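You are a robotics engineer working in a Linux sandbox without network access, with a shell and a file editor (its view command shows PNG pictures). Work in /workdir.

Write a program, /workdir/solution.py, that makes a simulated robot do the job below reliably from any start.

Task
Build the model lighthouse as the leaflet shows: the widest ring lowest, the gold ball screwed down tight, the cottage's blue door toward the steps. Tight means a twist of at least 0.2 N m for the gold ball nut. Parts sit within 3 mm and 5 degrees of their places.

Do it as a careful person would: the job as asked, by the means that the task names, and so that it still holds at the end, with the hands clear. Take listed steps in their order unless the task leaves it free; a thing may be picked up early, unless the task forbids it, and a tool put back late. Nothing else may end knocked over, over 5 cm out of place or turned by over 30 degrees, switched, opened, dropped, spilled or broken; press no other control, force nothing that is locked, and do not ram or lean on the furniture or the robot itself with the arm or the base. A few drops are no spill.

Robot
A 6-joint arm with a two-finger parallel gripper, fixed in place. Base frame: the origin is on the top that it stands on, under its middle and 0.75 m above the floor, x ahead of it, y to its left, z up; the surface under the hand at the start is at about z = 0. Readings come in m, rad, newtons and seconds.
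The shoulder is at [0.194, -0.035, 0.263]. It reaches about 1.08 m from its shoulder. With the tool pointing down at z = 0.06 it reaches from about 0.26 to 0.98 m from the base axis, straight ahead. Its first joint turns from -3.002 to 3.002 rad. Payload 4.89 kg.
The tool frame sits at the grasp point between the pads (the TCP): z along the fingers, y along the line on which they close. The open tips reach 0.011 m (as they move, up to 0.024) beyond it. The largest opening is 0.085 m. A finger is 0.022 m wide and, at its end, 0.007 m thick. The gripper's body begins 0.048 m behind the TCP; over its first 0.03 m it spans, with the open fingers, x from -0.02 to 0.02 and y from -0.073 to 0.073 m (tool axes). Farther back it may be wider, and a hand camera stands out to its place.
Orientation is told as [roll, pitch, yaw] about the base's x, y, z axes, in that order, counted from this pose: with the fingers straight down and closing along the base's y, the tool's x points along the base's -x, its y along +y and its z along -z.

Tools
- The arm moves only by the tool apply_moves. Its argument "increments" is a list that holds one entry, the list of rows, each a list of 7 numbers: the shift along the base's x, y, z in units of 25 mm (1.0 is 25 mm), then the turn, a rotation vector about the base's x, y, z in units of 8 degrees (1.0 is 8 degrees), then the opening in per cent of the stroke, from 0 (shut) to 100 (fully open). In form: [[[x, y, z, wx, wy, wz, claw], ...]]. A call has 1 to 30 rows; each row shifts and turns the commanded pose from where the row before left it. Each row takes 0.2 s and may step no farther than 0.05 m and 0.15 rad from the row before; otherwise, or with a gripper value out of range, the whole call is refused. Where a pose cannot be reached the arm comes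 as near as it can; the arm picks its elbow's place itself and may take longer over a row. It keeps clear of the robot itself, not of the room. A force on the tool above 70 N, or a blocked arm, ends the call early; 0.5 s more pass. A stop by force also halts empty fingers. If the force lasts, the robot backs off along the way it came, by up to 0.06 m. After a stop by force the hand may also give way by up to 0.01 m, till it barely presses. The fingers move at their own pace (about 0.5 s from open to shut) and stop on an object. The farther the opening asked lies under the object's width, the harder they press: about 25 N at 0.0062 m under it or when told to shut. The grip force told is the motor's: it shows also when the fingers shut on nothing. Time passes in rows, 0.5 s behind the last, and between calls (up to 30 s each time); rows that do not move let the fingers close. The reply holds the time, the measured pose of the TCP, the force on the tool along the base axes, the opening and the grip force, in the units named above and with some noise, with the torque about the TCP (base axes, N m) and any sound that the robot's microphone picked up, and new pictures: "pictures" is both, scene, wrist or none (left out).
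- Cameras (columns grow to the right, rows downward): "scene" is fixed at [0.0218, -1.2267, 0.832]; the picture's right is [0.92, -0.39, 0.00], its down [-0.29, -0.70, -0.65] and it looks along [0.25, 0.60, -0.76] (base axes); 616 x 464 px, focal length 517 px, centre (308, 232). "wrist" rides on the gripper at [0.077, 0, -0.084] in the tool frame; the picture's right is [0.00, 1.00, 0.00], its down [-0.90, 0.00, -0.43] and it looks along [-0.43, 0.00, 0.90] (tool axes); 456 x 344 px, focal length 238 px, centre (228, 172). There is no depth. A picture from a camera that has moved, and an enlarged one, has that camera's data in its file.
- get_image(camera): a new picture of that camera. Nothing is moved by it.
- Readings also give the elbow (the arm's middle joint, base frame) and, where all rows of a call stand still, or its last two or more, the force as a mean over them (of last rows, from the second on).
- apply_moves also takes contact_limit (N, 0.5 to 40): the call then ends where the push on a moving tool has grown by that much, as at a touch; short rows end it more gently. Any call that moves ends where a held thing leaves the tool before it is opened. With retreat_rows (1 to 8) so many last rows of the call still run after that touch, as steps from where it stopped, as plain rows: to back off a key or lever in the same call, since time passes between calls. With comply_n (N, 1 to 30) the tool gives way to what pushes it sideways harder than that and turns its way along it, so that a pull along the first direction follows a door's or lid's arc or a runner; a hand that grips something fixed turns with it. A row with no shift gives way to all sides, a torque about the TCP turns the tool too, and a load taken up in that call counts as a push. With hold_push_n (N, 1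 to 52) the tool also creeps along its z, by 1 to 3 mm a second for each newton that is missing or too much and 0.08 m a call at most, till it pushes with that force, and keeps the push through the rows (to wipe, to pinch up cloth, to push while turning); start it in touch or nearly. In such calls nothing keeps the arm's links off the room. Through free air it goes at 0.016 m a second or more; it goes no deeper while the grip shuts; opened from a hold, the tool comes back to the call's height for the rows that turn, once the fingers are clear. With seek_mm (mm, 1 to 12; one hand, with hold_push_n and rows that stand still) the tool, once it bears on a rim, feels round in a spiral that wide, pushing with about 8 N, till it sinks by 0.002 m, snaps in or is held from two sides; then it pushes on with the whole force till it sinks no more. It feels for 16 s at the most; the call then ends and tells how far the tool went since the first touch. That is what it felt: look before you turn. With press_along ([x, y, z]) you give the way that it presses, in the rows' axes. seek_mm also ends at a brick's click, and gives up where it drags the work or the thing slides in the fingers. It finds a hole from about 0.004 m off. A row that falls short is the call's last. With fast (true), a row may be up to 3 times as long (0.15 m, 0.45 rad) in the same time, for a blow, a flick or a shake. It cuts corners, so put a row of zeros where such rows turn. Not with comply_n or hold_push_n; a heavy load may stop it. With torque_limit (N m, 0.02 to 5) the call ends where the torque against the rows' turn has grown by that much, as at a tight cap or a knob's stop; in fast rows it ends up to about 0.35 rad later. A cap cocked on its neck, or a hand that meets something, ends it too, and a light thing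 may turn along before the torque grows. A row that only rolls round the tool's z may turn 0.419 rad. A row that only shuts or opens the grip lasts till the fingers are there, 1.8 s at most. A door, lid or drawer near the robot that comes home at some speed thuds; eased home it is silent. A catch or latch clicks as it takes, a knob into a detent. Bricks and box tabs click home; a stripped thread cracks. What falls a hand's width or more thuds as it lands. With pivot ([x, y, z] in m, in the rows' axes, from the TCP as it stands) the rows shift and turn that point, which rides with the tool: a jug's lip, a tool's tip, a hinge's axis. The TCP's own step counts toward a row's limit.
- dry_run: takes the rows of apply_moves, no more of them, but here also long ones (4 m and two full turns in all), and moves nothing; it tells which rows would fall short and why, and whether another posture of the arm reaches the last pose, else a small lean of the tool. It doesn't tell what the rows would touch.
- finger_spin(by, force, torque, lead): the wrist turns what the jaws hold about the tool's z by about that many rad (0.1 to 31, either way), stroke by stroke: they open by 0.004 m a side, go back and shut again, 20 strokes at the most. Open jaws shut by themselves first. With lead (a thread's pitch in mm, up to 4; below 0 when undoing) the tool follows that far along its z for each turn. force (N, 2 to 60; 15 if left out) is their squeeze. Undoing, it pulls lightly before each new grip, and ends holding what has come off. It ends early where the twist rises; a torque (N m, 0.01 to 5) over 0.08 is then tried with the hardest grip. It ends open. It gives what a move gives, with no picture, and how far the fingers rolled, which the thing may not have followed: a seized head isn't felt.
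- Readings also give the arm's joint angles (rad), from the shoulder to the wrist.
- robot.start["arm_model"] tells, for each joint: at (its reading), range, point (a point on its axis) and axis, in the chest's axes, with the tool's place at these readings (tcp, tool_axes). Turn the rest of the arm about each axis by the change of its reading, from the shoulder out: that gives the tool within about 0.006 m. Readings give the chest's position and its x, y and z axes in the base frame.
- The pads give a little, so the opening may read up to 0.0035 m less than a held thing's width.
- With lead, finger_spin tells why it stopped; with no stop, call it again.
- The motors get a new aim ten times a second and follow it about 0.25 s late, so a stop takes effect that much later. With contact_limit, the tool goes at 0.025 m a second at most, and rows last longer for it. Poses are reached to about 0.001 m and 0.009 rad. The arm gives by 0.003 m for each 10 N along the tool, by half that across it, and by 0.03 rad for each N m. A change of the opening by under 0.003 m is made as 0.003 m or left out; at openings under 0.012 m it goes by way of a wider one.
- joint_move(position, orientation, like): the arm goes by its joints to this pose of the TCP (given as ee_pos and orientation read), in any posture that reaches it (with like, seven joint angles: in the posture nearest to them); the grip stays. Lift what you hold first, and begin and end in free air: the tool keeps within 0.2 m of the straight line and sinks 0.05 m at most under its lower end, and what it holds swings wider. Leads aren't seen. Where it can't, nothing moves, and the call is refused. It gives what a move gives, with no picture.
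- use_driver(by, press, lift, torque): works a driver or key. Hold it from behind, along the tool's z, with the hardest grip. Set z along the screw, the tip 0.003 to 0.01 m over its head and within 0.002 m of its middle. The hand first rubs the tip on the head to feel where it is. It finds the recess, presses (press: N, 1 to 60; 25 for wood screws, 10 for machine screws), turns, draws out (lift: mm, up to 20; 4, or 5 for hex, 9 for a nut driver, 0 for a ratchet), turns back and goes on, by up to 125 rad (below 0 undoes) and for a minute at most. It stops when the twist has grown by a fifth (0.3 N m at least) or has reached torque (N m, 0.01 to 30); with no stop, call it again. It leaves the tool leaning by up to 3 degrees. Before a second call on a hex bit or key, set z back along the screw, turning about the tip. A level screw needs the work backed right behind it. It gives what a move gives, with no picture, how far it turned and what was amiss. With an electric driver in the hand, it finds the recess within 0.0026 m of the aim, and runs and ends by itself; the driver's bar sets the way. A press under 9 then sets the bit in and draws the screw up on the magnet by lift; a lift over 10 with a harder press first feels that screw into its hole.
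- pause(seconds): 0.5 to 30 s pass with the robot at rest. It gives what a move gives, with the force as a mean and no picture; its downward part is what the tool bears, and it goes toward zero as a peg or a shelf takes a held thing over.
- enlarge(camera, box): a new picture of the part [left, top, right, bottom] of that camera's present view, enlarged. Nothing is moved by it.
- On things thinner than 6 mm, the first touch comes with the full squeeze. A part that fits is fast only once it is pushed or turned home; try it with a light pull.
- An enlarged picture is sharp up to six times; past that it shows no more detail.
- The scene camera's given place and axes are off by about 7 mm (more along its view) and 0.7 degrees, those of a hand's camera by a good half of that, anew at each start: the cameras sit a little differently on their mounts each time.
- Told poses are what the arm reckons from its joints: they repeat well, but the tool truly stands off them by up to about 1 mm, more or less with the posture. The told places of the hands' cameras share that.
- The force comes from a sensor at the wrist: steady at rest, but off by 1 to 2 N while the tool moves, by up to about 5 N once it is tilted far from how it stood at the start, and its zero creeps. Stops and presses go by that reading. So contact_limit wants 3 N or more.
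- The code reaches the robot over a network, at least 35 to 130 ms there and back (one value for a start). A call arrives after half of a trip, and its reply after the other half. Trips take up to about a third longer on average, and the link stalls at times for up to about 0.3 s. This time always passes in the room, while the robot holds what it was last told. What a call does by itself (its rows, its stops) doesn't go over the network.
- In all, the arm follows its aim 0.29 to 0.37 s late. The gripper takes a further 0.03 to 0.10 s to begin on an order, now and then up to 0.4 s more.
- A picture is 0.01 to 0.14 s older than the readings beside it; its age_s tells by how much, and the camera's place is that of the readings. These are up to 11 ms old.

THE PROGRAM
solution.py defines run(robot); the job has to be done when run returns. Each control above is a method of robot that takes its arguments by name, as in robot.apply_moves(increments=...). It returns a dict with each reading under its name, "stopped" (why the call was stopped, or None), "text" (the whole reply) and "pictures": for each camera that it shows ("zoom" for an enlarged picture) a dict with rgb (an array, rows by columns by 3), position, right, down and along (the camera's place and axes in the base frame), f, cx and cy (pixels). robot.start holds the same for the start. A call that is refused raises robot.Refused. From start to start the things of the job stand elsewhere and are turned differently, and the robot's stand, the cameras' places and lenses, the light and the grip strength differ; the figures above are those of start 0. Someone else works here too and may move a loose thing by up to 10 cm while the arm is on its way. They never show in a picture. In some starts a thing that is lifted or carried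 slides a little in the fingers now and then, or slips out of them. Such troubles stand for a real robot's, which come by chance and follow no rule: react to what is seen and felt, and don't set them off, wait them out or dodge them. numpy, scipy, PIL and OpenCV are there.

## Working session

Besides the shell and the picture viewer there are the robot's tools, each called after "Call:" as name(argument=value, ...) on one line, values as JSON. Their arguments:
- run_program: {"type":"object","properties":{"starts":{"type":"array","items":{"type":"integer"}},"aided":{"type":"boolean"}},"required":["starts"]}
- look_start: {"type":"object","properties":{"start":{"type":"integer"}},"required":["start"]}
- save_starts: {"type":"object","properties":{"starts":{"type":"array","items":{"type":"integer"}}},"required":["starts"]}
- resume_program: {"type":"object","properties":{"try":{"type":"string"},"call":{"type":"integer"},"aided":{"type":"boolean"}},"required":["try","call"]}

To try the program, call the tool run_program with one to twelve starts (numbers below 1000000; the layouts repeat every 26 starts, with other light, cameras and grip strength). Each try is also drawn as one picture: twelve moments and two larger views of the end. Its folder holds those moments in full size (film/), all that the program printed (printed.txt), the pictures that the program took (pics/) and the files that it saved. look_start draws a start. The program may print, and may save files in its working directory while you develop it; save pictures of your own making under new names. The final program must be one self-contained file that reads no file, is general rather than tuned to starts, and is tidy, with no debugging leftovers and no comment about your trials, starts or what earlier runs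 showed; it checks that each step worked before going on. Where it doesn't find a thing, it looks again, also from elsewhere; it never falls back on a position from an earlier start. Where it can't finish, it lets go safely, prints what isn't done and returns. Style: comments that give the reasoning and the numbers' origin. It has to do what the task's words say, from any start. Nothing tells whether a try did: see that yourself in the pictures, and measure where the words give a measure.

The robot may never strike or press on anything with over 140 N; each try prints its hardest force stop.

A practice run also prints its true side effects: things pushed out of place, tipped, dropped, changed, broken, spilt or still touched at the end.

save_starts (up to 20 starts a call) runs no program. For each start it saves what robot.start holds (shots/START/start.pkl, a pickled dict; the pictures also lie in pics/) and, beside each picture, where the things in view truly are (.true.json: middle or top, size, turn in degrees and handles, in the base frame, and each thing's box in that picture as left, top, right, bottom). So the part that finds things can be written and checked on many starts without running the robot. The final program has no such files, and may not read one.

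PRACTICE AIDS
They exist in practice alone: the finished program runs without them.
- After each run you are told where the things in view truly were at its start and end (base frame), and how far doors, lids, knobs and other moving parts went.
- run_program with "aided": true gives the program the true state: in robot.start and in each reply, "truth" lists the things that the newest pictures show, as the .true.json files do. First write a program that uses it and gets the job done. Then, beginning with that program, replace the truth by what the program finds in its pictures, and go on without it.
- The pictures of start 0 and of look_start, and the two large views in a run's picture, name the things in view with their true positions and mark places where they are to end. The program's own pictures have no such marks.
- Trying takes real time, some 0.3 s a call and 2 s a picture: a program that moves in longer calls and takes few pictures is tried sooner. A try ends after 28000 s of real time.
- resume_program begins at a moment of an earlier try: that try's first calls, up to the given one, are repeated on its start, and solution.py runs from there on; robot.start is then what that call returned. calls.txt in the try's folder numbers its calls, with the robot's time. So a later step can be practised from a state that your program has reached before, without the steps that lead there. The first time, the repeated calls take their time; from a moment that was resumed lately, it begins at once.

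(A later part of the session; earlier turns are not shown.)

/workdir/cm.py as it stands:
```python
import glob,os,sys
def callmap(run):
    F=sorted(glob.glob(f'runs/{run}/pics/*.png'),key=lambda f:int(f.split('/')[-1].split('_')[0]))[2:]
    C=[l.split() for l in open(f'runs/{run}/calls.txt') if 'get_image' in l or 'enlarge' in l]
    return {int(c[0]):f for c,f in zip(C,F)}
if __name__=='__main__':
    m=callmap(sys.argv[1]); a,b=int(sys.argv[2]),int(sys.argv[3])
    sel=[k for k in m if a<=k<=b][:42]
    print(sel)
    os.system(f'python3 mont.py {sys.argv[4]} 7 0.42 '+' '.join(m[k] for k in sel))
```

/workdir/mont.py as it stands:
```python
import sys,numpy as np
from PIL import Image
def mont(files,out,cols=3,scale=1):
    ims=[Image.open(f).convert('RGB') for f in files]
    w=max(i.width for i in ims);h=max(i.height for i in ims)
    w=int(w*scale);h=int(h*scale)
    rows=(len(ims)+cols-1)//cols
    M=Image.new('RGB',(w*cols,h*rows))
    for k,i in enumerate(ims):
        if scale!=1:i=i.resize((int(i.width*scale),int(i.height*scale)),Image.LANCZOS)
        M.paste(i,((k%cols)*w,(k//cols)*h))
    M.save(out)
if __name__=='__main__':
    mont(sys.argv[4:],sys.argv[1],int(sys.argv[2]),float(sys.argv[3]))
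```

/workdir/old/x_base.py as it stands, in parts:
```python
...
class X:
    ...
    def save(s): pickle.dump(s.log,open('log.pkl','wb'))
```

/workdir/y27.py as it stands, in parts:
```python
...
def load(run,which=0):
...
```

View /workdir/runs/049_start1080/film.png

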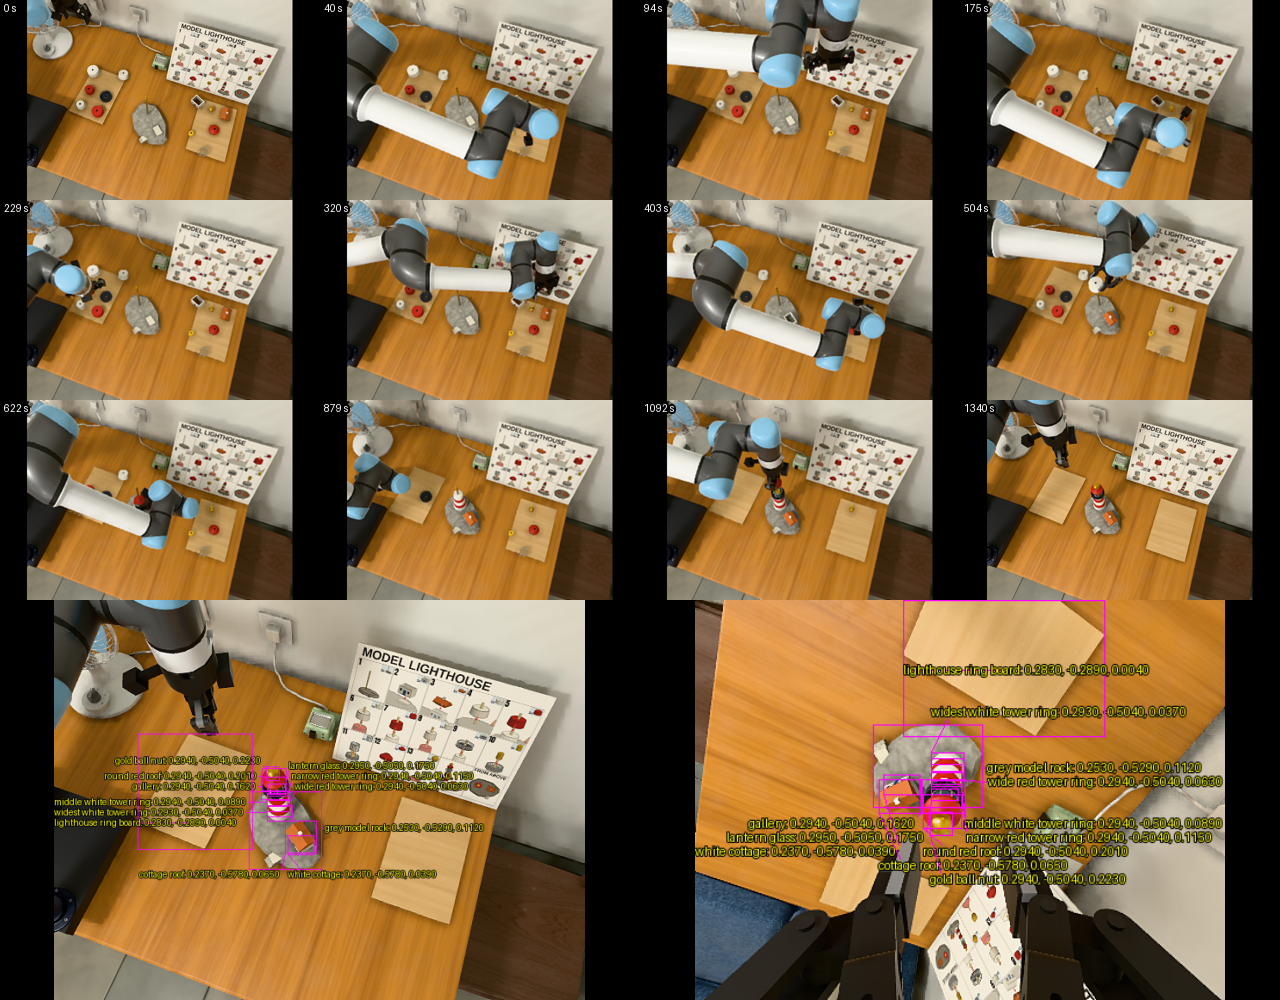

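```bash
cd /workdir && awk '$2>=90 && $2<=235' runs/049_start1080/calls.txt | awk '{printf "%s:%s:%s ",$1,$2,$4}'; echo; python3 cm.py 049_start1080 28 100 m1080.png; for r in 1072 1073; do tail -45 runs/049_start$r/calls.txt | awk '{printf "%s:%s ",$1,$4}'; echo; done; grep -n "def .*" src/k_job.py
```

```text
32:93.9:apply_moves 33:93.9:get_image 34:96.7:apply_moves 35:96.7:get_image 36:109.6:apply_moves 37:109.7:enlarge 38:111.8:apply_moves 39:111.8:enlarge 40:116.4:apply_moves 41:116.5:enlarge 42:122.3:apply_moves 43:122.3:enlarge 44:122.3:enlarge 45:124.5:apply_moves 46:124.5:enlarge 47:124.6:enlarge 48:129.2:apply_moves 49:129.2:enlarge 50:129.3:enlarge 51:140.6:apply_moves 52:140.6:enlarge 53:144.2:apply_moves 54:144.3:enlarge 55:147.4:apply_moves 56:147.5:enlarge 57:150.4:apply_moves 58:150.5:enlarge 59:175.2:apply_moves 60:175.3:get_image 61:175.7:enlarge 62:180.6:enlarge 63:190.4:enlarge 64:194.3:enlarge 65:200.6:enlarge 66:205.8:enlarge 67:215.5:enlarge 68:229.3:apply_moves 69:229.3:get_image 70:230.2:enlarge 
[29, 31, 33, 35, 37, 39, 41, 43, 44, 46, 47, 49, 50, 52, 54, 56, 58, 60, 61, 62, 63, 64, 65, 66, 67, 69, 70, 71, 72, 73, 74, 75, 76, 78, 79, 81, 83, 86, 90, 92, 94, 96]
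419:apply_moves 420:apply_moves 421:enlarge 422:apply_moves 423:enlarge 424:apply_moves 425:get_image 426:enlarge 427:apply_moves 428:enlarge 429:apply_moves 430:enlarge 431:apply_moves 432:apply_moves 433:enlarge 434:apply_moves 435:apply_moves 436:apply_moves 437:enlarge 438:apply_moves 439:enlarge 440:apply_moves 441:enlarge 442:apply_moves 443:enlarge 444:apply_moves 445:enlarge 446:apply_moves 447:enlarge 448:apply_moves 449:apply_moves 450:finger_spin 451:finger_spin 452:finger_spin 453:apply_moves 454:apply_moves 455:apply_moves 456:enlarge 457:apply_moves 458:enlarge 459:apply_moves 460:enlarge 461:apply_moves 462:enlarge 463:apply_moves 
480:apply_moves 481:apply_moves 482:apply_moves 483:apply_moves 484:get_image 485:enlarge 486:enlarge 487:enlarge 488:apply_moves 489:enlarge 490:apply_moves 491:enlarge 492:apply_moves 493:apply_moves 494:enlarge 495:apply_moves 496:apply_moves 497:apply_moves 498:enlarge 499:apply_moves 500:enlarge 501:apply_moves 502:enlarge 503:apply_moves 504:enlarge 505:apply_moves 506:enlarge 507:apply_moves 508:enlarge 509:apply_moves 510:apply_moves 511:finger_spin 512:finger_spin 513:finger_spin 514:apply_moves 515:apply_moves 516:apply_moves 517:enlarge 518:apply_moves 519:enlarge 520:apply_moves 521:enlarge 522:apply_moves 523:enlarge 524:apply_moves 
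13:    def __init__(self, eyes, kind, inside):
28:    def inside(self):
32:    def see(self, others, enough=1.0):
46:    def slid(self):
71:    def __init__(self, robot):
79:    def unwind(self):
86:    def take(self, kind, grip, stance, skew, inspected, views):
125:    def stance_for(self, goals, rise):
130:    def let_go(self, opening):
137:    def lower(self, goal):
141:        def left():
144:        def down_to(height, force, speed):
163:    def fit_on(self, kind):
195:    def screw_down(self):
204:    def screw_on(self):
220:    def ways_to_lie(self, kind, where):
233:    def set_down(self, choices):
251:    def choose_move(self, kind):
270:    def fetch(self, kind):
282:    def empty_hand(self):
288:    def is_home(self, kind):
297:    def add(self, kind):
318:    def check_cottage(self):
329:    def build(self):
346:def run(robot):
```

View /workdir/m1080.png

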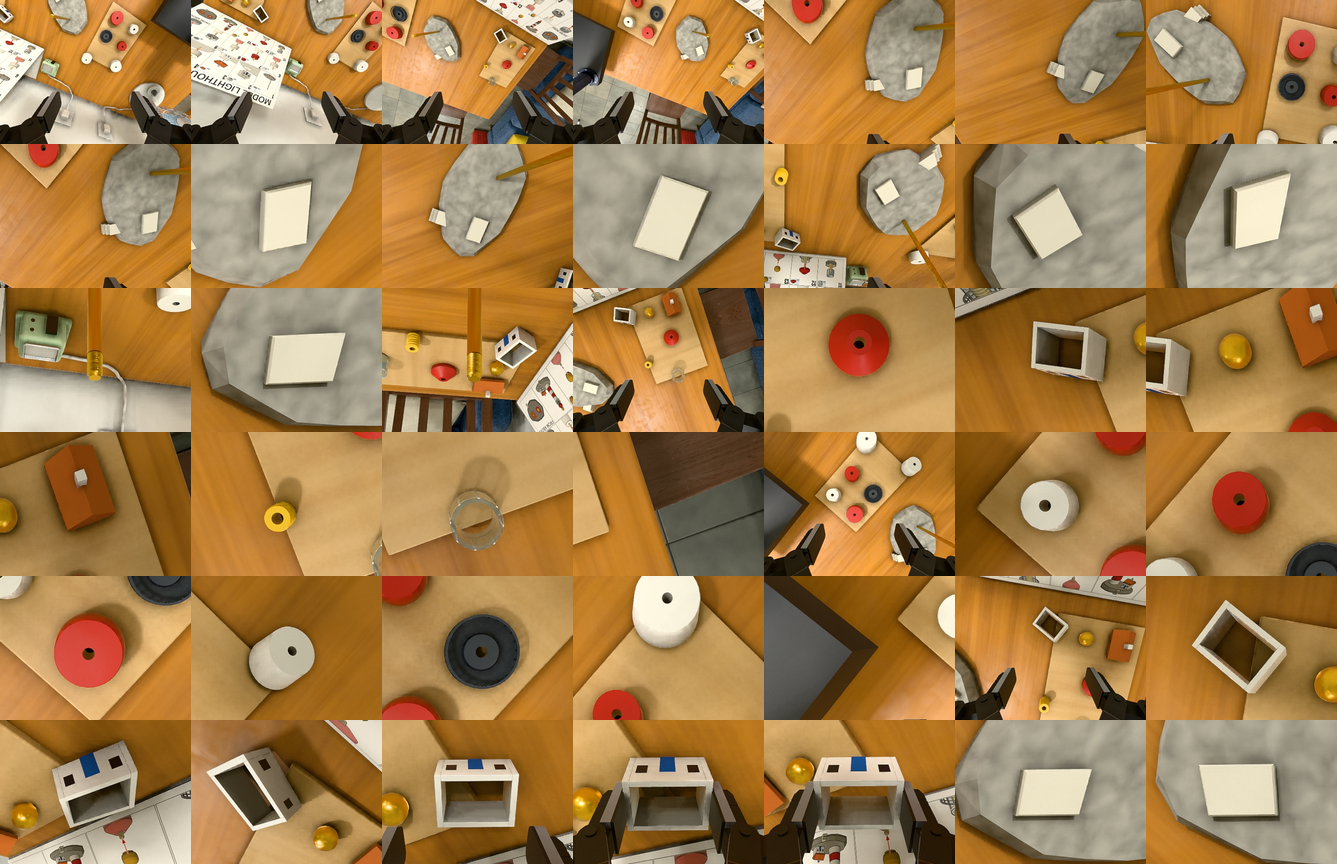

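```bash
cd /workdir && python3 - <<'E'
import os,glob
from cm import callmap
m=callmap('049_start1080')
sel=[m[k] for k in m if k<=27]
print([k for k in m if k<=27])
F=sorted(glob.glob('runs/049_start1080/film/*.png'))[:3]
from PIL import Image
ims=[Image.open(f).convert('RGB').resize((300,226)) for f in F+sel]
W=5;H=-(-len(ims)//W)
o=Image.new('RGB',(W*300,H*226))
for i,im in enumerate(ims): o.paste(im,(i%W*300,i//W*226))
o.save('m1080b.png')
# last three enlarged views of each try (final checks)
ims=[]
for r in range(1072,1084):
    m=callmap(f'049_start{r}')
    ks=sorted(m)[-4:]
    ims+= [Image.open(m[k]).convert('RGB').resize((228,172)) for k in ks[:3]]
W=6;H=-(-len(ims)//W)
o=Image.new('RGB',(W*228,H*172))
for i,im in enumerate(ims): o.paste(im,(i%W*228,i//W*172))
o.save('mend.png')
E
sed -n 282,360p src/k_job.py
```

```text
[4, 6, 8, 10, 12, 13, 15, 16, 18, 19, 21, 23, 25, 27]
    def empty_hand(self):
        if self.arm.holding:
            self.set_down(self.ways_to_lie(self.hold.kind, self.arm.tool @ self.hold.inside))
        elif self.world.held:       # it has slipped out
            self.let_go(self.hold.width + 5 * MM)

    def is_home(self, kind):
        """Looks at its seat, if the part has left the fingers there: one that slips may well fall into place."""
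        world, spot = self.world, self.scout.last_seen.get(kind)
        if kind in world.loose or spot is None or not world.over_seat(kind, spot) or not self.scout.sits(kind):
            return False
        if kind is NUT and not self.tight:
            world.loose[NUT] = world.seat(NUT)
        return kind not in world.loose

    def add(self, kind):
        """Bring one part to its seat, beginning anew after each mishap."""
        world, searches = self.world, 0
        for _ in range(9):
            try:
                self.empty_hand()
                if self.is_home(kind):
                    return
                if kind is NUT and kind in world.loose and world.over_seat(kind, middle_of(kind, world.loose[kind])):
                    self.screw_on()
                else:
                    self.fetch(kind)
                    self.fit_on(kind)
            except (Mishap, self.robot.Refused) as mishap:
                note("MISHAP call", self.robot.n, mishap)
                print(f"Trouble with the {kind}: {mishap}.")
                searches += isinstance(mishap, Lost)
                if searches == 2:
                    break
        raise Mishap(f"the {kind} could not be fitted")

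    def check_cottage(self):
        """The rod keeps the tower's parts, but a jolt can throw the cottage or its roof off the rock."""
        world, self.arm.heard_thud = self.world, False
        for kind in (COTTAGE_ROOF, COTTAGE):        # if the roof sits, so does the cottage under it
            if kind in world.built:
                world.built.remove(kind)
                if self.scout.sits(kind):
                    world.built.append(kind)
                    return
                print(f"The {kind} has left its place.")

    def build(self):
        arm, world = self.arm, self.world
        self.unwind()
        self.scout.survey()
        self.scout.search(PARTS)
        for _ in range(len(PARTS) + 4):     # enough to put the cottage and its roof back twice
            kind = world.missing[0]
            self.add(kind)
            world.built.append(kind)
            world.failed.clear()
            if arm.heard_thud or not world.missing:
                self.check_cottage()
            if not world.missing:
                return
        raise Mishap("the cottage does not stay on its plinth")


def run(robot):
    job = Job(robot)
    try:
        job.build()
        print(f"The lighthouse is built, and its gold ball tightened to {job.TIGHT} N m.")
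    except (Mishap, robot.Refused) as mishap:
        print(f"Stopped: {mishap}. Not fitted:", ", ".join(map(str, job.world.missing)) or "none")
        with contextlib.suppress(Mishap, robot.Refused):
            job.empty_hand()
    with contextlib.suppress(Mishap, robot.Refused):
        job.scout.go_high(-0.25, 0)     # hands clear: up, and back toward the robot
```

View /workdir/m1080b.png

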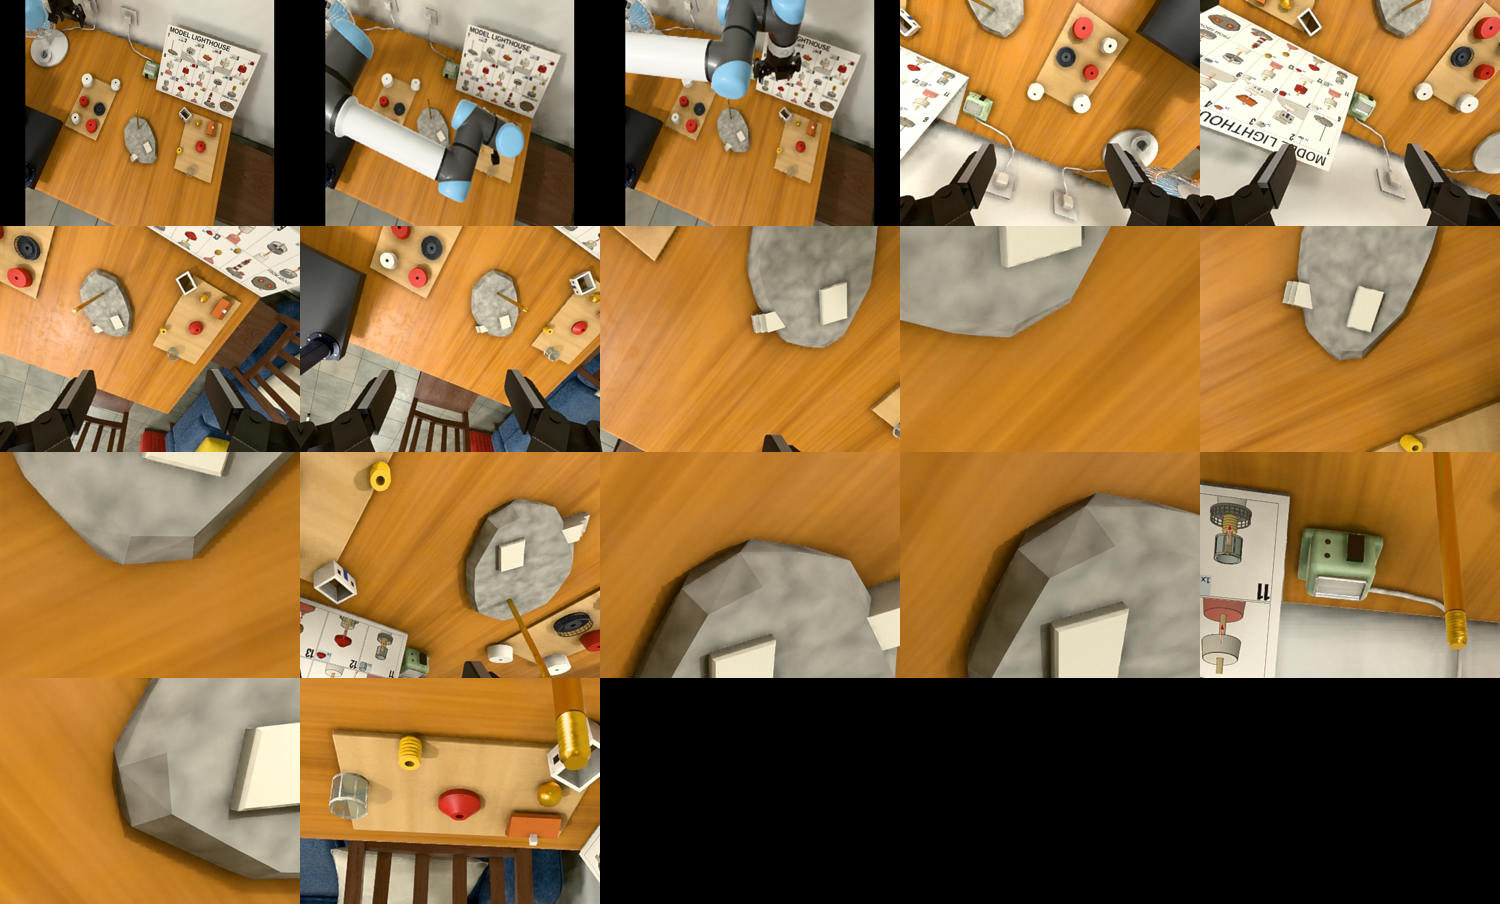

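View /workdir/mend.png

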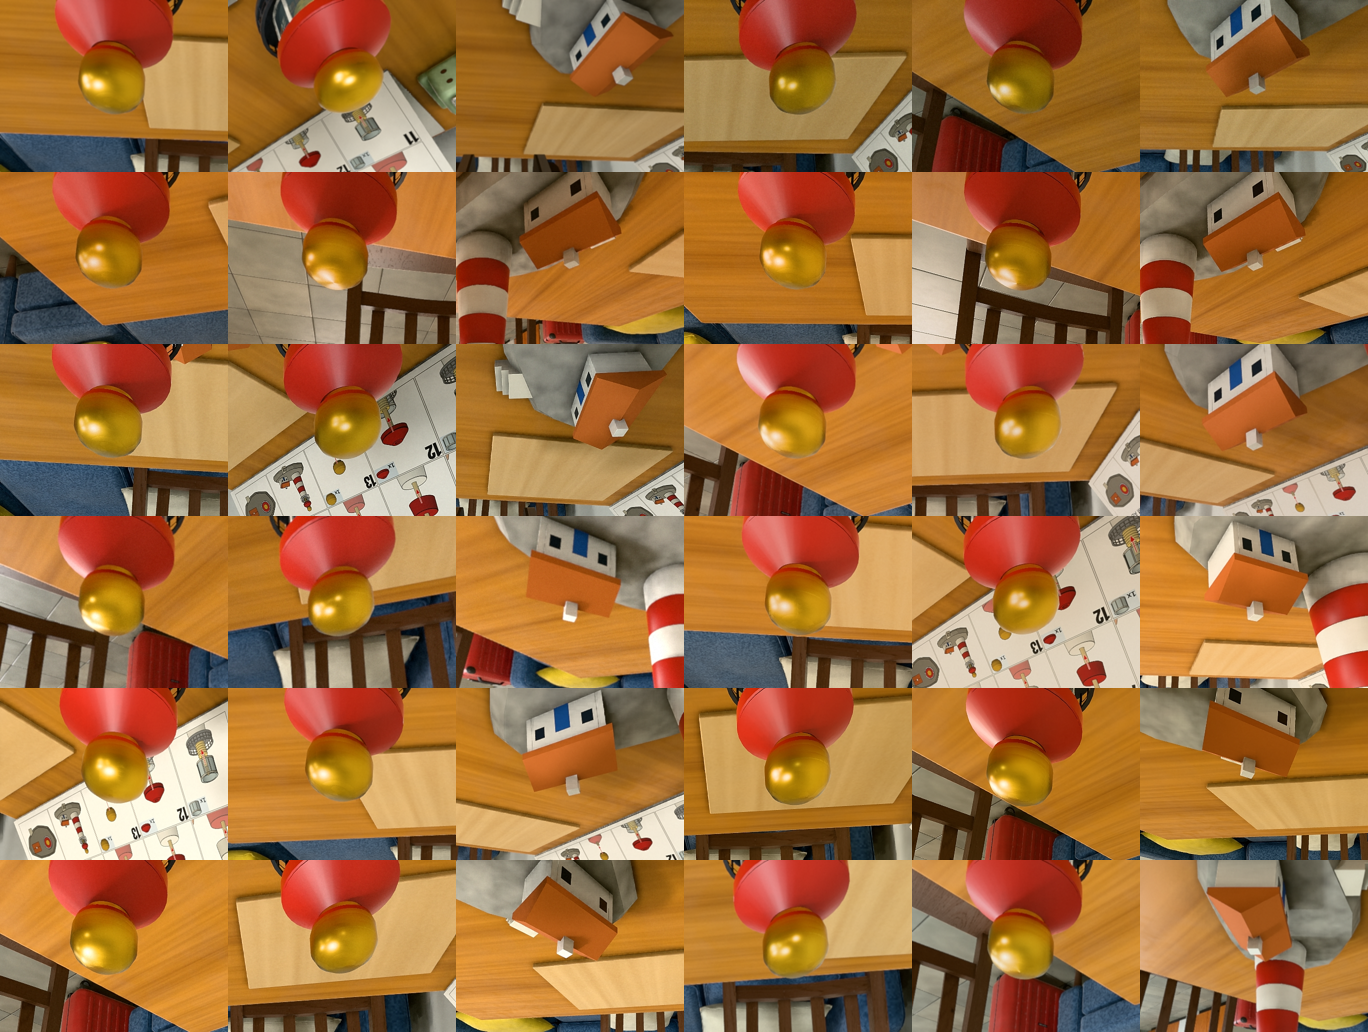

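```bash
cd /workdir && python3 - <<'E'
import json,numpy as np
from cm import callmap
from PIL import Image,ImageDraw
T={1072:(.214,-.554),1073:(.561,-.25),1074:(.065,-.602),1075:(.191,-.513),1076:(.243,-.584),1077:(.272,-.576),1078:(.113,-.686),1079:(.63,-.27),1080:(.294,-.504),1081:(.219,-.6),1082:(.227,-.59),1083:(.141,-.602)}
ims=[]
for r,xy in T.items():
    m=callmap(f'049_start{r}')
    best=[]
    for k in sorted(m):
        j=json.load(open(m[k].replace('.png','.json')))
        if 'camera' in j and isinstance(j['camera'],dict): j=j['camera']
        try:
            p=np.r_[xy,.175]-j['position']
        except Exception as e:
            print(j); raise
        z=p@j['along']
        if z<=0: continue
        im=Image.open(m[k]); w,h=im.size
        u=j['f']*(p@j['right'])/z+j['cx']; v=j['f']*(p@j['down'])/z+j['cy']
        off=np.hypot(u-w/2,v-h/2)*z/j['f']
        if off<0.012 and j['f']>400: best.append(k)
    k=best[-1]
    im=Image.open(m[k]).convert('RGB').resize((342,258)); ImageDraw.Draw(im).text((4,4),f'{r} call {k}',fill=(255,255,255)); ims.append(im)
o=Image.new('RGB',(4*342,3*258))
for i,im in enumerate(ims): o.paste(im,(i%4*342,i//4*258))
o.save('mlens.png')
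E
cmp solution.py runs/049_start1083/solution.py && echo same; grep -nE "note\(|open\(|truth|pickle|np\.load|imwrite|\.save\(" solution.py; grep -niE "#.*(start [0-9]|trial|earlier run|tries)" solution.py
```

```text
same
981:        # A bore takes the rod's chamfered end from 1.5 mm off, so the tries lie no farther apart.
```

View /workdir/mlens.png

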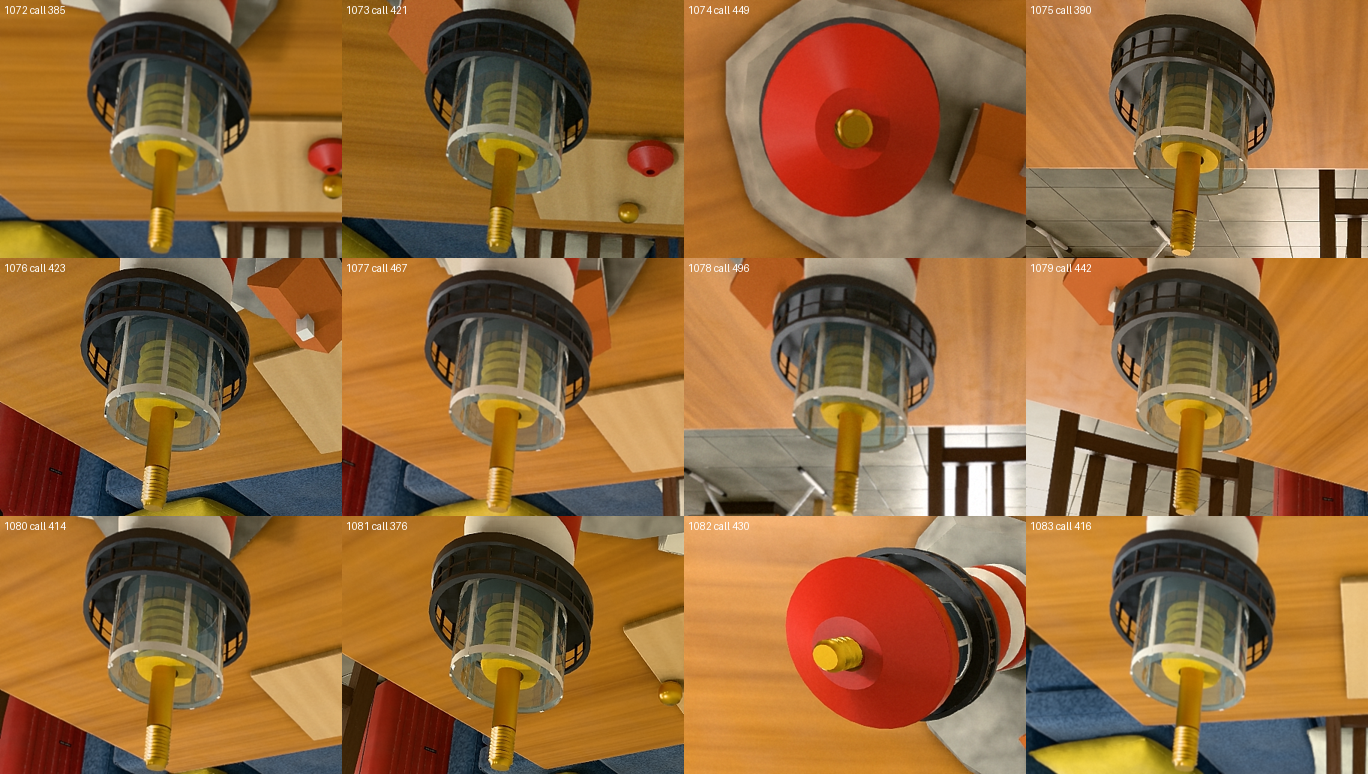

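```bash
cd /workdir && python3 - <<'E'
from cm import callmap
from PIL import Image,ImageDraw
ims=[]
m=callmap('049_start1082')
for k in [k for k in sorted(m) if 371<=k<=377]:
    im=Image.open(m[k]).convert('RGB').resize((152,115)); ImageDraw.Draw(im).text((4,4),f'1082 {k}',fill=(255,255,255)); ims.append(im)
m=callmap('049_start1078')
for k in [k for k in sorted(m) if k>=496]:
    im=Image.open(m[k]).convert('RGB').resize((152,115)); ImageDraw.Draw(im).text((4,4),f'{k}',fill=(255,255,255)); ims.append(im)
W=11;H=-(-len(ims)//W)
o=Image.new('RGB',(W*152,H*115))
for i,im in enumerate(ims): o.paste(im,(i%W*152,i//W*115))
o.save('m1078.png'); print(o.size)
E
```

```text
(1672, 920)
```

View /workdir/m1078.png

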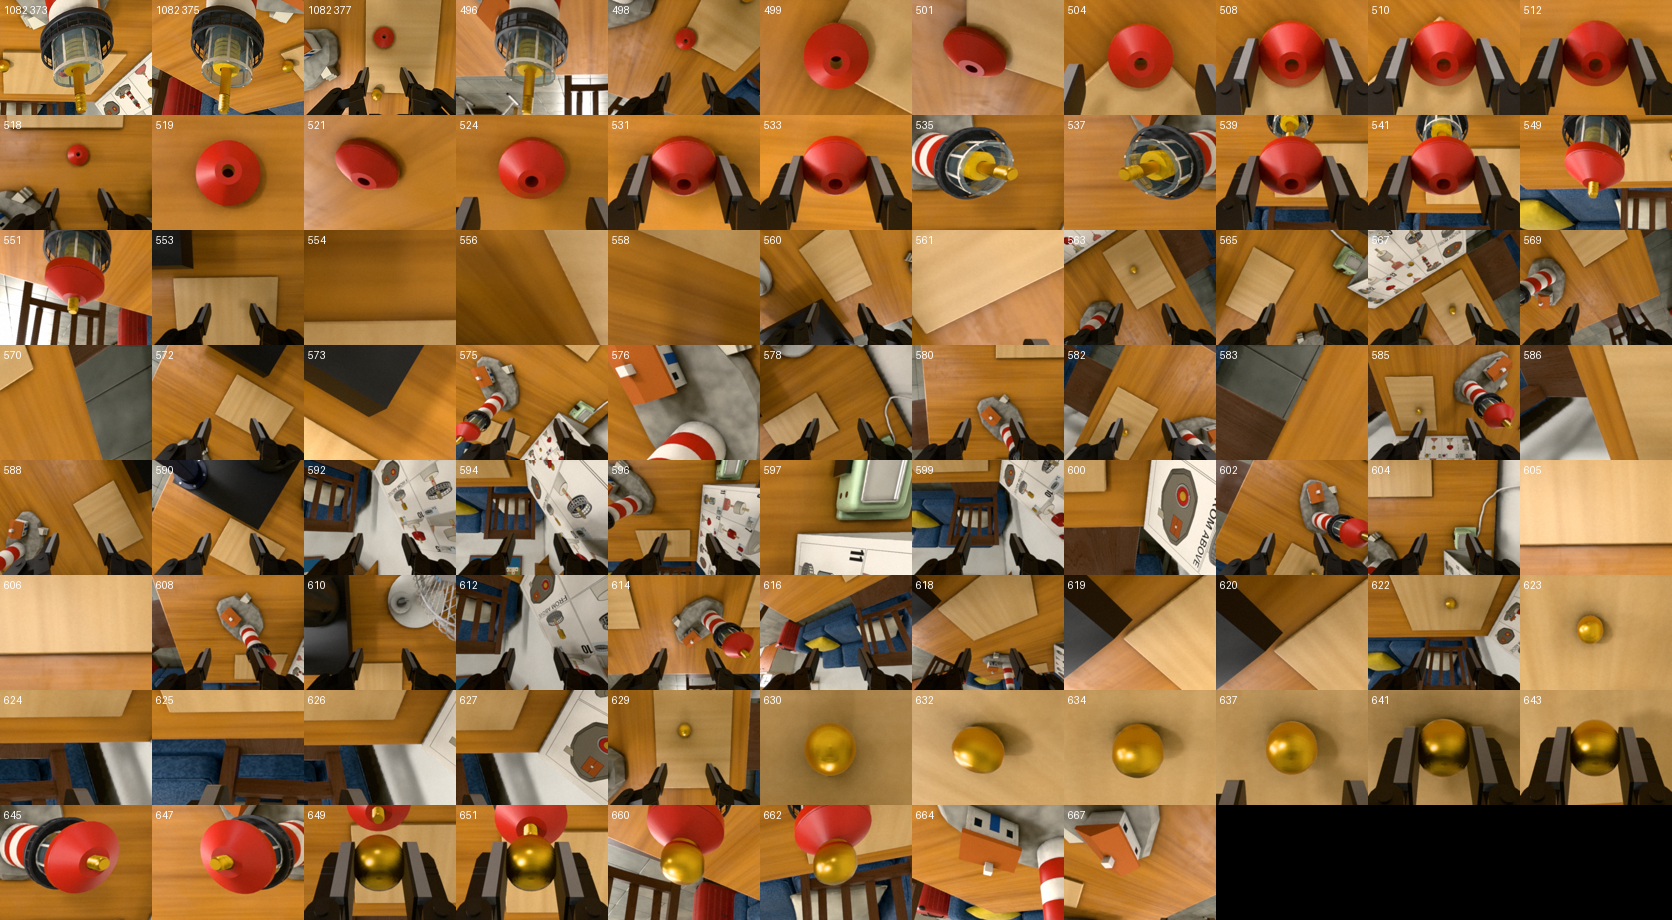

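```bash
cd /workdir && cat src/j_scout.py
```

```text
# ----------------------------------------------------------------------------
# Keeping the world's record true
# ----------------------------------------------------------------------------

class Scout:
    # High places to look from: how far beyond the table's middle, seen from the robot, and facing where
    # (degrees). On this line the air is free. The second round is for when the first has left a doubt.
    ROUNDS = [[(-0.2, 90), (0.08, 90), (0.08, -90), (-0.2, -90)],
              [(-0.25, -45), (-0.25, 45), (-0.06, 130), (-0.06, 0), (0.12, 0), (-0.06, -130)]]
    ROCK_SURE = 0.28    # where it stands the rock shows 0.35 of its edges or more, elsewhere seldom 0.25
    PLAIN = 0.12        # a chance match with the furniture hardly ever scores so much over a part's `sure`

    def __init__(self, eyes):
        self.eyes, self.arm, self.world = eyes, eyes.arm, eyes.world
        scene = View(self.arm.robot.start["pictures"]["scene"], Mount())
        self.middle = scene.on_level(scene.centre, 0)       # the fixed camera is aimed at the work
        self.grey = None            # the camera's colour cast
        self.last_seen = {}         # kind -> spot
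        self.evidence = {}          # kind -> the score that put it on record
        self.ruled_out = []         # (kind, spot) that a closer look has not borne out

    def survey(self):
        """Find the rock, the two boards and the leaflet, first from high up and then more exactly."""
        world, views = self.world, []
        for stations in self.ROUNDS:
            views += self.overview(stations)
            rock, leaflet = (sign.find(views, self.middle, 1, plainly=stations is self.ROUNDS[0])
                             for sign in (ROCK_SIGN, LEAFLET_SIGN))
            boards = BOARD_SIGN.find(views, self.middle, 2)
            if rock and leaflet and len(boards) == 2:
                break
        if not (rock and leaflet):
            raise Mishap("the rock or the leaflet is not to be seen")
        world.rock, world.leaflet, world.boards = rock[0], leaflet[0], boards
        world.draw_border()
        for tries_left in (2, 1, 0):
            if self.calibrate():
                break
            if not tries_left:
                raise Mishap("the rock's plinth and rod cannot be made out")
            self.eyes.mount.error = np.zeros(6)
            self.find_rock_again()
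        world.leaflet = LEAFLET_SIGN.refit(world.leaflet, views).pose
        world.boards = [BOARD_SIGN.refit(where, views).pose for where in boards]
        world.draw_border()

    def go_high(self, beyond, facing):
        """Bring the camera 0.5 m over the table. The fingers are then 0.17 m over the rod."""
        out = unit((self.middle - SHOULDER) * [1, 1, 0])
        rot = pointing(heading(out) + facing * DEG)
        self.eyes.travel(self.world.raised(pose(rot, self.middle + beyond * out + 0.5 * UP - rot @ CAMERA_AT), 0.4))

    def overview(self, stations):
        views = []
        for station in stations:
            with contextlib.suppress(Blocked):
                self.go_high(*station)
                views.append(self.eyes.whole([ROCK, *self.world.built]))
        return views

    def look_at_rock(self, shape, size, distance, turned, lean):
        """A picture of that piece of the rock, with the hand turned and leaning by about so many degrees."""
        rock = self.world.rock
        rots = [pointing(heading(rock[:3, 3] - SHOULDER) + (turned + a) * DEG, (lean + b) * DEG)
                for a in (0, -20, 20, -45, 45) for b in (0, -10, 10)]
        prefer = from_the_side([], (60 - lean) * DEG)
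        return self.eyes.look(apply(rock, shape.middle), size, [ROCK], prefer, distance, rots)

    def calibrate(self):
        """Find the rock exactly, and how the hand's camera truly sits.

        The two can be told apart as the hand is turned all round, and looks from afar and from close by.
        Tells whether all the pictures agree; they do not if the rock was moved between them."""
        world, eyes = self.world, self.eyes
        whole, close = [], []
        for turned, lean in ((-120, 0), (0, -15), (120, 15)):
            whole.append(self.look_at_rock(ROCK_BASE, 0.24, 0.36, turned, lean))
            close.append(eyes.zoom(apply(world.rock, PLINTH_ALONE.middle), 0.08, [ROCK]))
        self.fit_with_mount(ROCK.shape, whole, [12 * MM], 0.8 * MM)
        close += [self.look_at_rock(shape, 0.075, 0.16, turned, lean) for shape, turned, lean in (
            (PLINTH_ALONE, 100, 10), (ROD_END, 60, 30), (PLINTH_ALONE, -20, 0), (ROD_END, -60, 30))]
        # The rock's own outline is rough, so the exact marks may lie some way off; a short reach would miss them.
        found = self.fit_with_mount(ROCK_MARKS, close, np.array([2.5, 6, 10, 16]) * MM, 0.15 * MM)
        note("calibrated", found.score, found.weakest, mm(eyes.mount.error), mm(found.pose[:3, 3]), heading(found.pose[:3, 0]) / DEG)
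        self.grey = grey_of(world.rock, whole)
        return found.weakest > self.ROCK_SURE

    def fit_with_mount(self, shape, views, reaches, finest):
        """Fit the rock and the camera's seat together, and put both on record. Returns the fit.

        From a single guess that may settle on the wrong edges, so seats 8 mm apart (twice
        the usual error) are tried as well."""
        mount, results = self.eyes.mount, []
        starts = [(mount.error, reach) for reach in reaches]
        starts += [(np.r_[shift, 0, 0, 0] * MM, max(reaches)) for shift in itertools.product((-8, 0, 8), repeat=3)]
        for error, reach in starts:
            mount.error = error
            results.append((fit(shape, self.world.rock, views, reach, ON_TABLE, finest, mount), mount.error))
        found, mount.error = max(results, key=lambda result: result[0].score)
        self.world.rock = found.pose
        return found

    def glance(self):
        """Take a wide picture, and put on record the parts in it that are not yet. Returns the view."""
        world, view = self.world, self.eyes.whole()
        rock = fit(ROCK.shape, world.rock, [view], 6 * MM, ON_TABLE, MM)
        if rock.seen > 0.2 and rock.score < self.ROCK_SURE:
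            self.find_rock_again()
            raise Blocked("the rock has been moved")
        for spot in unexplained_spots(view, world, self.grey):
            kinds = [kind for kind in world.missing if self.may_be(kind, spot)]
            if not kinds:
                continue
            close = self.eyes.zoom(spot, 0.11, PARTS)
            # Little evidence will do for a first record, as a closer look follows.
            fits = {kind: one for kind, one in identify(kinds, spot, close, world.floors(spot), self.grey)
                    if one.score > 0.7 * kind.sure and self.may_be(kind, middle_of(kind, one.pose))}
            news = {kind: evidence_of(kind, one) for kind, one in fits.items()
                    if kind not in world.loose or evidence_of(kind, one) > self.score_to_move(kind, spot)}
            note("  spot", mm(spot[:2]), [(str(k), round(one.score, 2), k in news) for k, one in fits.items()])
            if news:
                kind = max(news, key=news.get)
                world.loose[kind], self.evidence[kind] = fits[kind].pose, news[kind]
            else:
                self.ruled_out += [(kind, spot) for kind in kinds if kind not in fits]
        return view

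    def may_be(self, kind, spot):
        return not any(kind is other and np.linalg.norm(spot - there) < 0.02 for other, there in self.ruled_out)

    def score_to_move(self, kind, spot):
        """To move a record takes nearly the evidence that it was made on, and all of that
        to move it farther than someone else would move the part (10 cm)."""
        near = np.linalg.norm(self.world.loose[kind][:3, 3] - spot) < 0.14
        return max(kind.sure, self.evidence[kind] * (0.8 if near else 1))

    def search(self, wanted, misled=0):
        """Look over the table until the wanted parts are on record: where they were last seen, then the boards.

        A doubtful record does not end the search before the likely places have all been seen: as far as
        a board's corners (0.16 m), and half a picture farther for each record that has `misled` already."""
        world, reach = self.world, 0.16 + 0.15 * misled
        steps = np.arange(-0.9, 0.9, 0.025)
        cells = apply(world.rock, box(steps, steps, (0.03,)))
        cells = cells[(world.beyond_border(cells) < 0.1) & (STAND.distance(cells) > 0.02)
                      & (LEAFLET_BODY.hull().at(world.leaflet).distance(cells) > 0)]
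        likely = [(self.last_seen[kind], 0) for kind in wanted if kind in self.last_seen]
        likely += [(where[:3, 3], 0.2 * bool(likely)) for where in world.boards or [world.rock]]
        far = np.min([np.linalg.norm((cells - spot)[:, :2], axis=1) + handicap for spot, handicap in likely], axis=0)
        neighbours = np.linalg.norm(cells[:, None] - cells, axis=2) < 0.13
        for distance, prefer in ((0.3, from_above), (0.24, from_the_side([], 60 * DEG))):
            chance = np.exp(-far / 0.06)
            while chance.any():
                likely_seen = not chance[far < reach].any()
                if all(kind in world.loose and (likely_seen or self.evidence[kind] > kind.sure + self.PLAIN)
                       for kind in wanted):
                    return
                best = (neighbours @ chance * (chance > 0)).argmax()
                with contextlib.suppress(Blocked):
                    self.eyes.stand_for(cells[best], distance, 0.15, [], prefer, bearings=CENTRAL)
                    view = self.glance()
                    chance[covered(view, cells)] = 0
                chance[np.linalg.norm(cells - cells[best], axis=1) < 0.04] = 0
                note("  scan", mm(cells[best][:2]), int((chance > 0).sum()), len(world.loose))
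            self.ruled_out = []
        missing = [str(kind) for kind in wanted if kind not in world.loose]
        if missing:
            raise Lost("not to be found: " + ", ".join(missing))

    def inspect(self, kind):
        """Find a loose part's pose exactly, from above and from the side. Returns the fit and its views."""
        world, eyes = self.world, self.eyes
        size, misled = 2 * kind.shape.radius + 0.03, 0
        if kind not in world.loose:     # it has fallen or been moved, perhaps to a spot that was bare before
            self.ruled_out = [(other, spot) for other, spot in self.ruled_out if other is not kind]
        for _ in range(8):
            if kind not in world.loose:
                self.search([kind], misled)
            spot = middle_of(kind, world.loose[kind])
            eyes.stand_for(spot, 0.19, size, [kind], from_above, bearings=CENTRAL)
            self.glance()
            if np.linalg.norm(middle_of(kind, world.loose[kind]) - spot) > 0.012:
                continue
            views = [eyes.zoom(spot, size, [kind])]
            for azimuth in self.telling_sides(kind, world.loose[kind]):
                earlier = [direction_of(view, spot) for view in views]
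                views.append(eyes.look(spot, size, [kind], from_the_side(earlier, azimuth=azimuth)))
            floors = world.floors(spot)
            found = best_fit([find_pose(kind, spot, views, 15 * MM, floors, 8 if kind in (LENS, GLASS) else 5),
                              polish(kind, world.loose[kind], views, 3 * MM, floors)])
            if kind is NUT:
                found = find_collar(found.pose, views, floors)
            note("inspect", kind, found.score, mm(middle_of(kind, found.pose)), "tilt", angle(found.pose[:3, 2], UP) / DEG, mm(found.shifts[0]))
            evidence = evidence_of(kind, found)
            if max(evidence, self.evidence[kind]) > kind.sure + self.PLAIN:
                self.last_seen[kind] = spot
            if evidence > kind.sure:
                world.loose[kind] = door_first(found.pose, views) if kind is COTTAGE else squared_up(kind, found.pose)
                self.evidence[kind] = evidence
                if len(world.boards) < 2:       # the part stands in for a board that was not made out
                    world.draw_border(*around(spot, [kind.shape.radius]))
                return found, views
            self.ruled_out.append((kind, spot))
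            del world.loose[kind]
            misled += 1
        raise Lost("it cannot be made out")

    @staticmethod
    def telling_sides(kind, where):
        """The azimuths of the slanting views (None: any). The cottage's door is on one of its long sides."""
        if kind is COTTAGE:
            return [heading(side * where[:3, 1]) for side in (-1, 1)]
        return [None] * (2 if kind is NUT else 1)

    def sight(self, kind, rot):
        """Look at what will guide the part, from each side and with the hand turned as it will be.

        That puts the rock on record as the arm reckons it there, and small errors of the camera's
        seat cancel against those in the held part's pose. Tells whether the guide was found."""
        guide, shape, size = {COTTAGE: (ROCK, PLINTH_ALONE, 0.08), COTTAGE_ROOF: (COTTAGE, COTTAGE.shape, 0.09)}.get(
            kind, (ROCK, ROD_END, 0.06))
        where = self.world.seat(guide)
        point = apply(where, shape.middle)
        views = [self.eyes.look(point, size, [guide], from_direction(side * rot[:, 1]), 0.16, [rot])
                 for side in (-1, 1)]
        # Aimed by the camera alone, a part comes down 0.6 mm short of the rod if the hand looks from above,
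        # and 0.8 mm beyond it if the hand leans by 35 degrees.
        ahead = unit(np.cross(rot[:, 1], UP))
        allowance = (shape is ROD_END) * np.interp(np.arcsin(rot[:, 2] @ ahead) / DEG, [15, 35], [0.6, -0.8]) * MM
        for reach in (4 * MM, 12 * MM):
            found = fit(shape, where, views, reach, np.array([reach, reach, MM, 1e-4, 1e-4, 3 * DEG]))
            note("  sight", found.score, found.seen, mm(apply(found.pose, shape.middle) - point), gap(found.pose, where)[1] / DEG, mm(found.shifts[0]))
            if found.score > 0.4:
                self.world.rock = shifted(found.pose @ inverse(guide.seat), allowance * ahead)
                self.world.rock[2, 3] = 0
                return True
        return False

    def find_rock_again(self):
        """Look for the rock from high up, near its old place as well as anywhere else, and then from all round."""
        world = self.world
        views = self.overview(self.ROUNDS[0])
        starts = [ROCK_SIGN.refit(world.rock, views).pose, *ROCK_SIGN.find(views, self.middle, 1)]
        world.rock = best_fit(fit(ROCK.shape, start, views, 5 * MM, ON_TABLE, MM) for start in starts).pose
        views = [self.look_at_rock(ROCK_BASE, 0.24, 0.36, turned, 0) for turned in (-120, 0, 120)]
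        world.rock = fit(ROCK.shape, world.rock, views, 12 * MM, ON_TABLE, 0.8 * MM).pose
        world.draw_border()
        note("rock again", mm(world.rock[:3, 3]), heading(world.rock[:3, 0]) / DEG)

    def sits(self, kind):
        """Whether the part is on its seat, by two pictures from the side. If not, it goes on record as it lies."""
        world, seat = self.world, self.world.seat(kind)
        spot, size, views = middle_of(kind, seat), 2 * kind.shape.radius + 0.035, []
        world.loose[kind] = seat
        for azimuth in (heading(-seat[:3, 1]) if kind is COTTAGE else None, None):
            earlier = [direction_of(view, spot) for view in views]
            # The gallery's railing can be seen through.
            views.append(self.eyes.look(spot, size, [kind, GALLERY], from_the_side(earlier, 35 * DEG, azimuth)))
        del world.loose[kind]
        maps = [EdgeMap(view, spot, MM) for view in views]
        drawn = slide(kind.shape, seat, maps, 12 * MM, MM, (0,))[1]
        starts = [seat] + [shifted(drawn, up * MM * UP) for up in (-2, 0, 2, 5, 8)]
        found = best_fit(fit(kind.shape, start, views, 2.5 * MM) for start in starts)
        if found.score < kind.sure:
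            found = best_fit([found, find_pose(kind, spot, views, 18 * MM, world.floors(spot))])
        where = door_first(found.pose, views) if kind is COTTAGE else found.pose
        off, turned = middle_of(kind, where) - spot, min(gap(where @ alike, seat)[1] for alike in kind.alike)
        note("  seated", found.score, found.seen, mm(off), angle(where[:3, 2], UP) / DEG, turned / DEG)
        if found.score < 0.7 * kind.sure:
            return False
        # Every part is centred by its guide once it is down, and one that has caught stands high or askew.
        # So height and lean tell; sideways the light rock may have been drawn along. A ball shows no lean.
        upright = kind is NUT or (tilt_of(kind, where) < 2.8 * DEG and turned < 12 * DEG)
        if upright and abs(off[2]) < 3 * MM and np.linalg.norm(off[:2]) < 12 * MM:
            world.rock = shifted(world.rock, off * [1, 1, 0])
            return True
        world.loose[kind], self.evidence[kind] = where, found.score
        return False


def evidence_of(kind, found):
    """Straight lines are common in a room, so the side of a lying ring is the easiest to match by chance."""
    return found.score - 0.07 * (kind in RINGS and abs(found.pose[2, 2]) < 0.5)


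def door_first(where, views):
    """The cottage's pose, turned so that its door is at the foot of its -y side.

    Its walls look the same four ways round. Blue less red over their sum is about 0.75 on the door,
    and under 0 on white. Where no door shows, it is on a side that was not seen, and upright if anything."""
    patch = np.array(box(np.linspace(-2.5, 2.5, 4), (-19,), np.linspace(4, 12, 5))) * MM
    middle = COTTAGE.shape.middle

    def likelihood(way):
        points = apply(way, patch)
        seen = [view.colours(view.project(points)).mean(0) for view in views
                if direction_of(view, points[0]) @ -way[:3, 1] > 0.3 and not view.blocked(points).any()]
        note("    door", round(way[2, 2]), [round(float((b - r) / (b + r)), 2) for r, _, b in seen])
        return max([(blue - red) / (blue + red) for red, _, blue in seen], default=0.3) + 0.05 * way[2, 2]

    return max((where @ turned_about(np.eye(4), middle, np.pi * axis) for axis in (0 * UP, EX, EY, UP)), key=likelihood)
```

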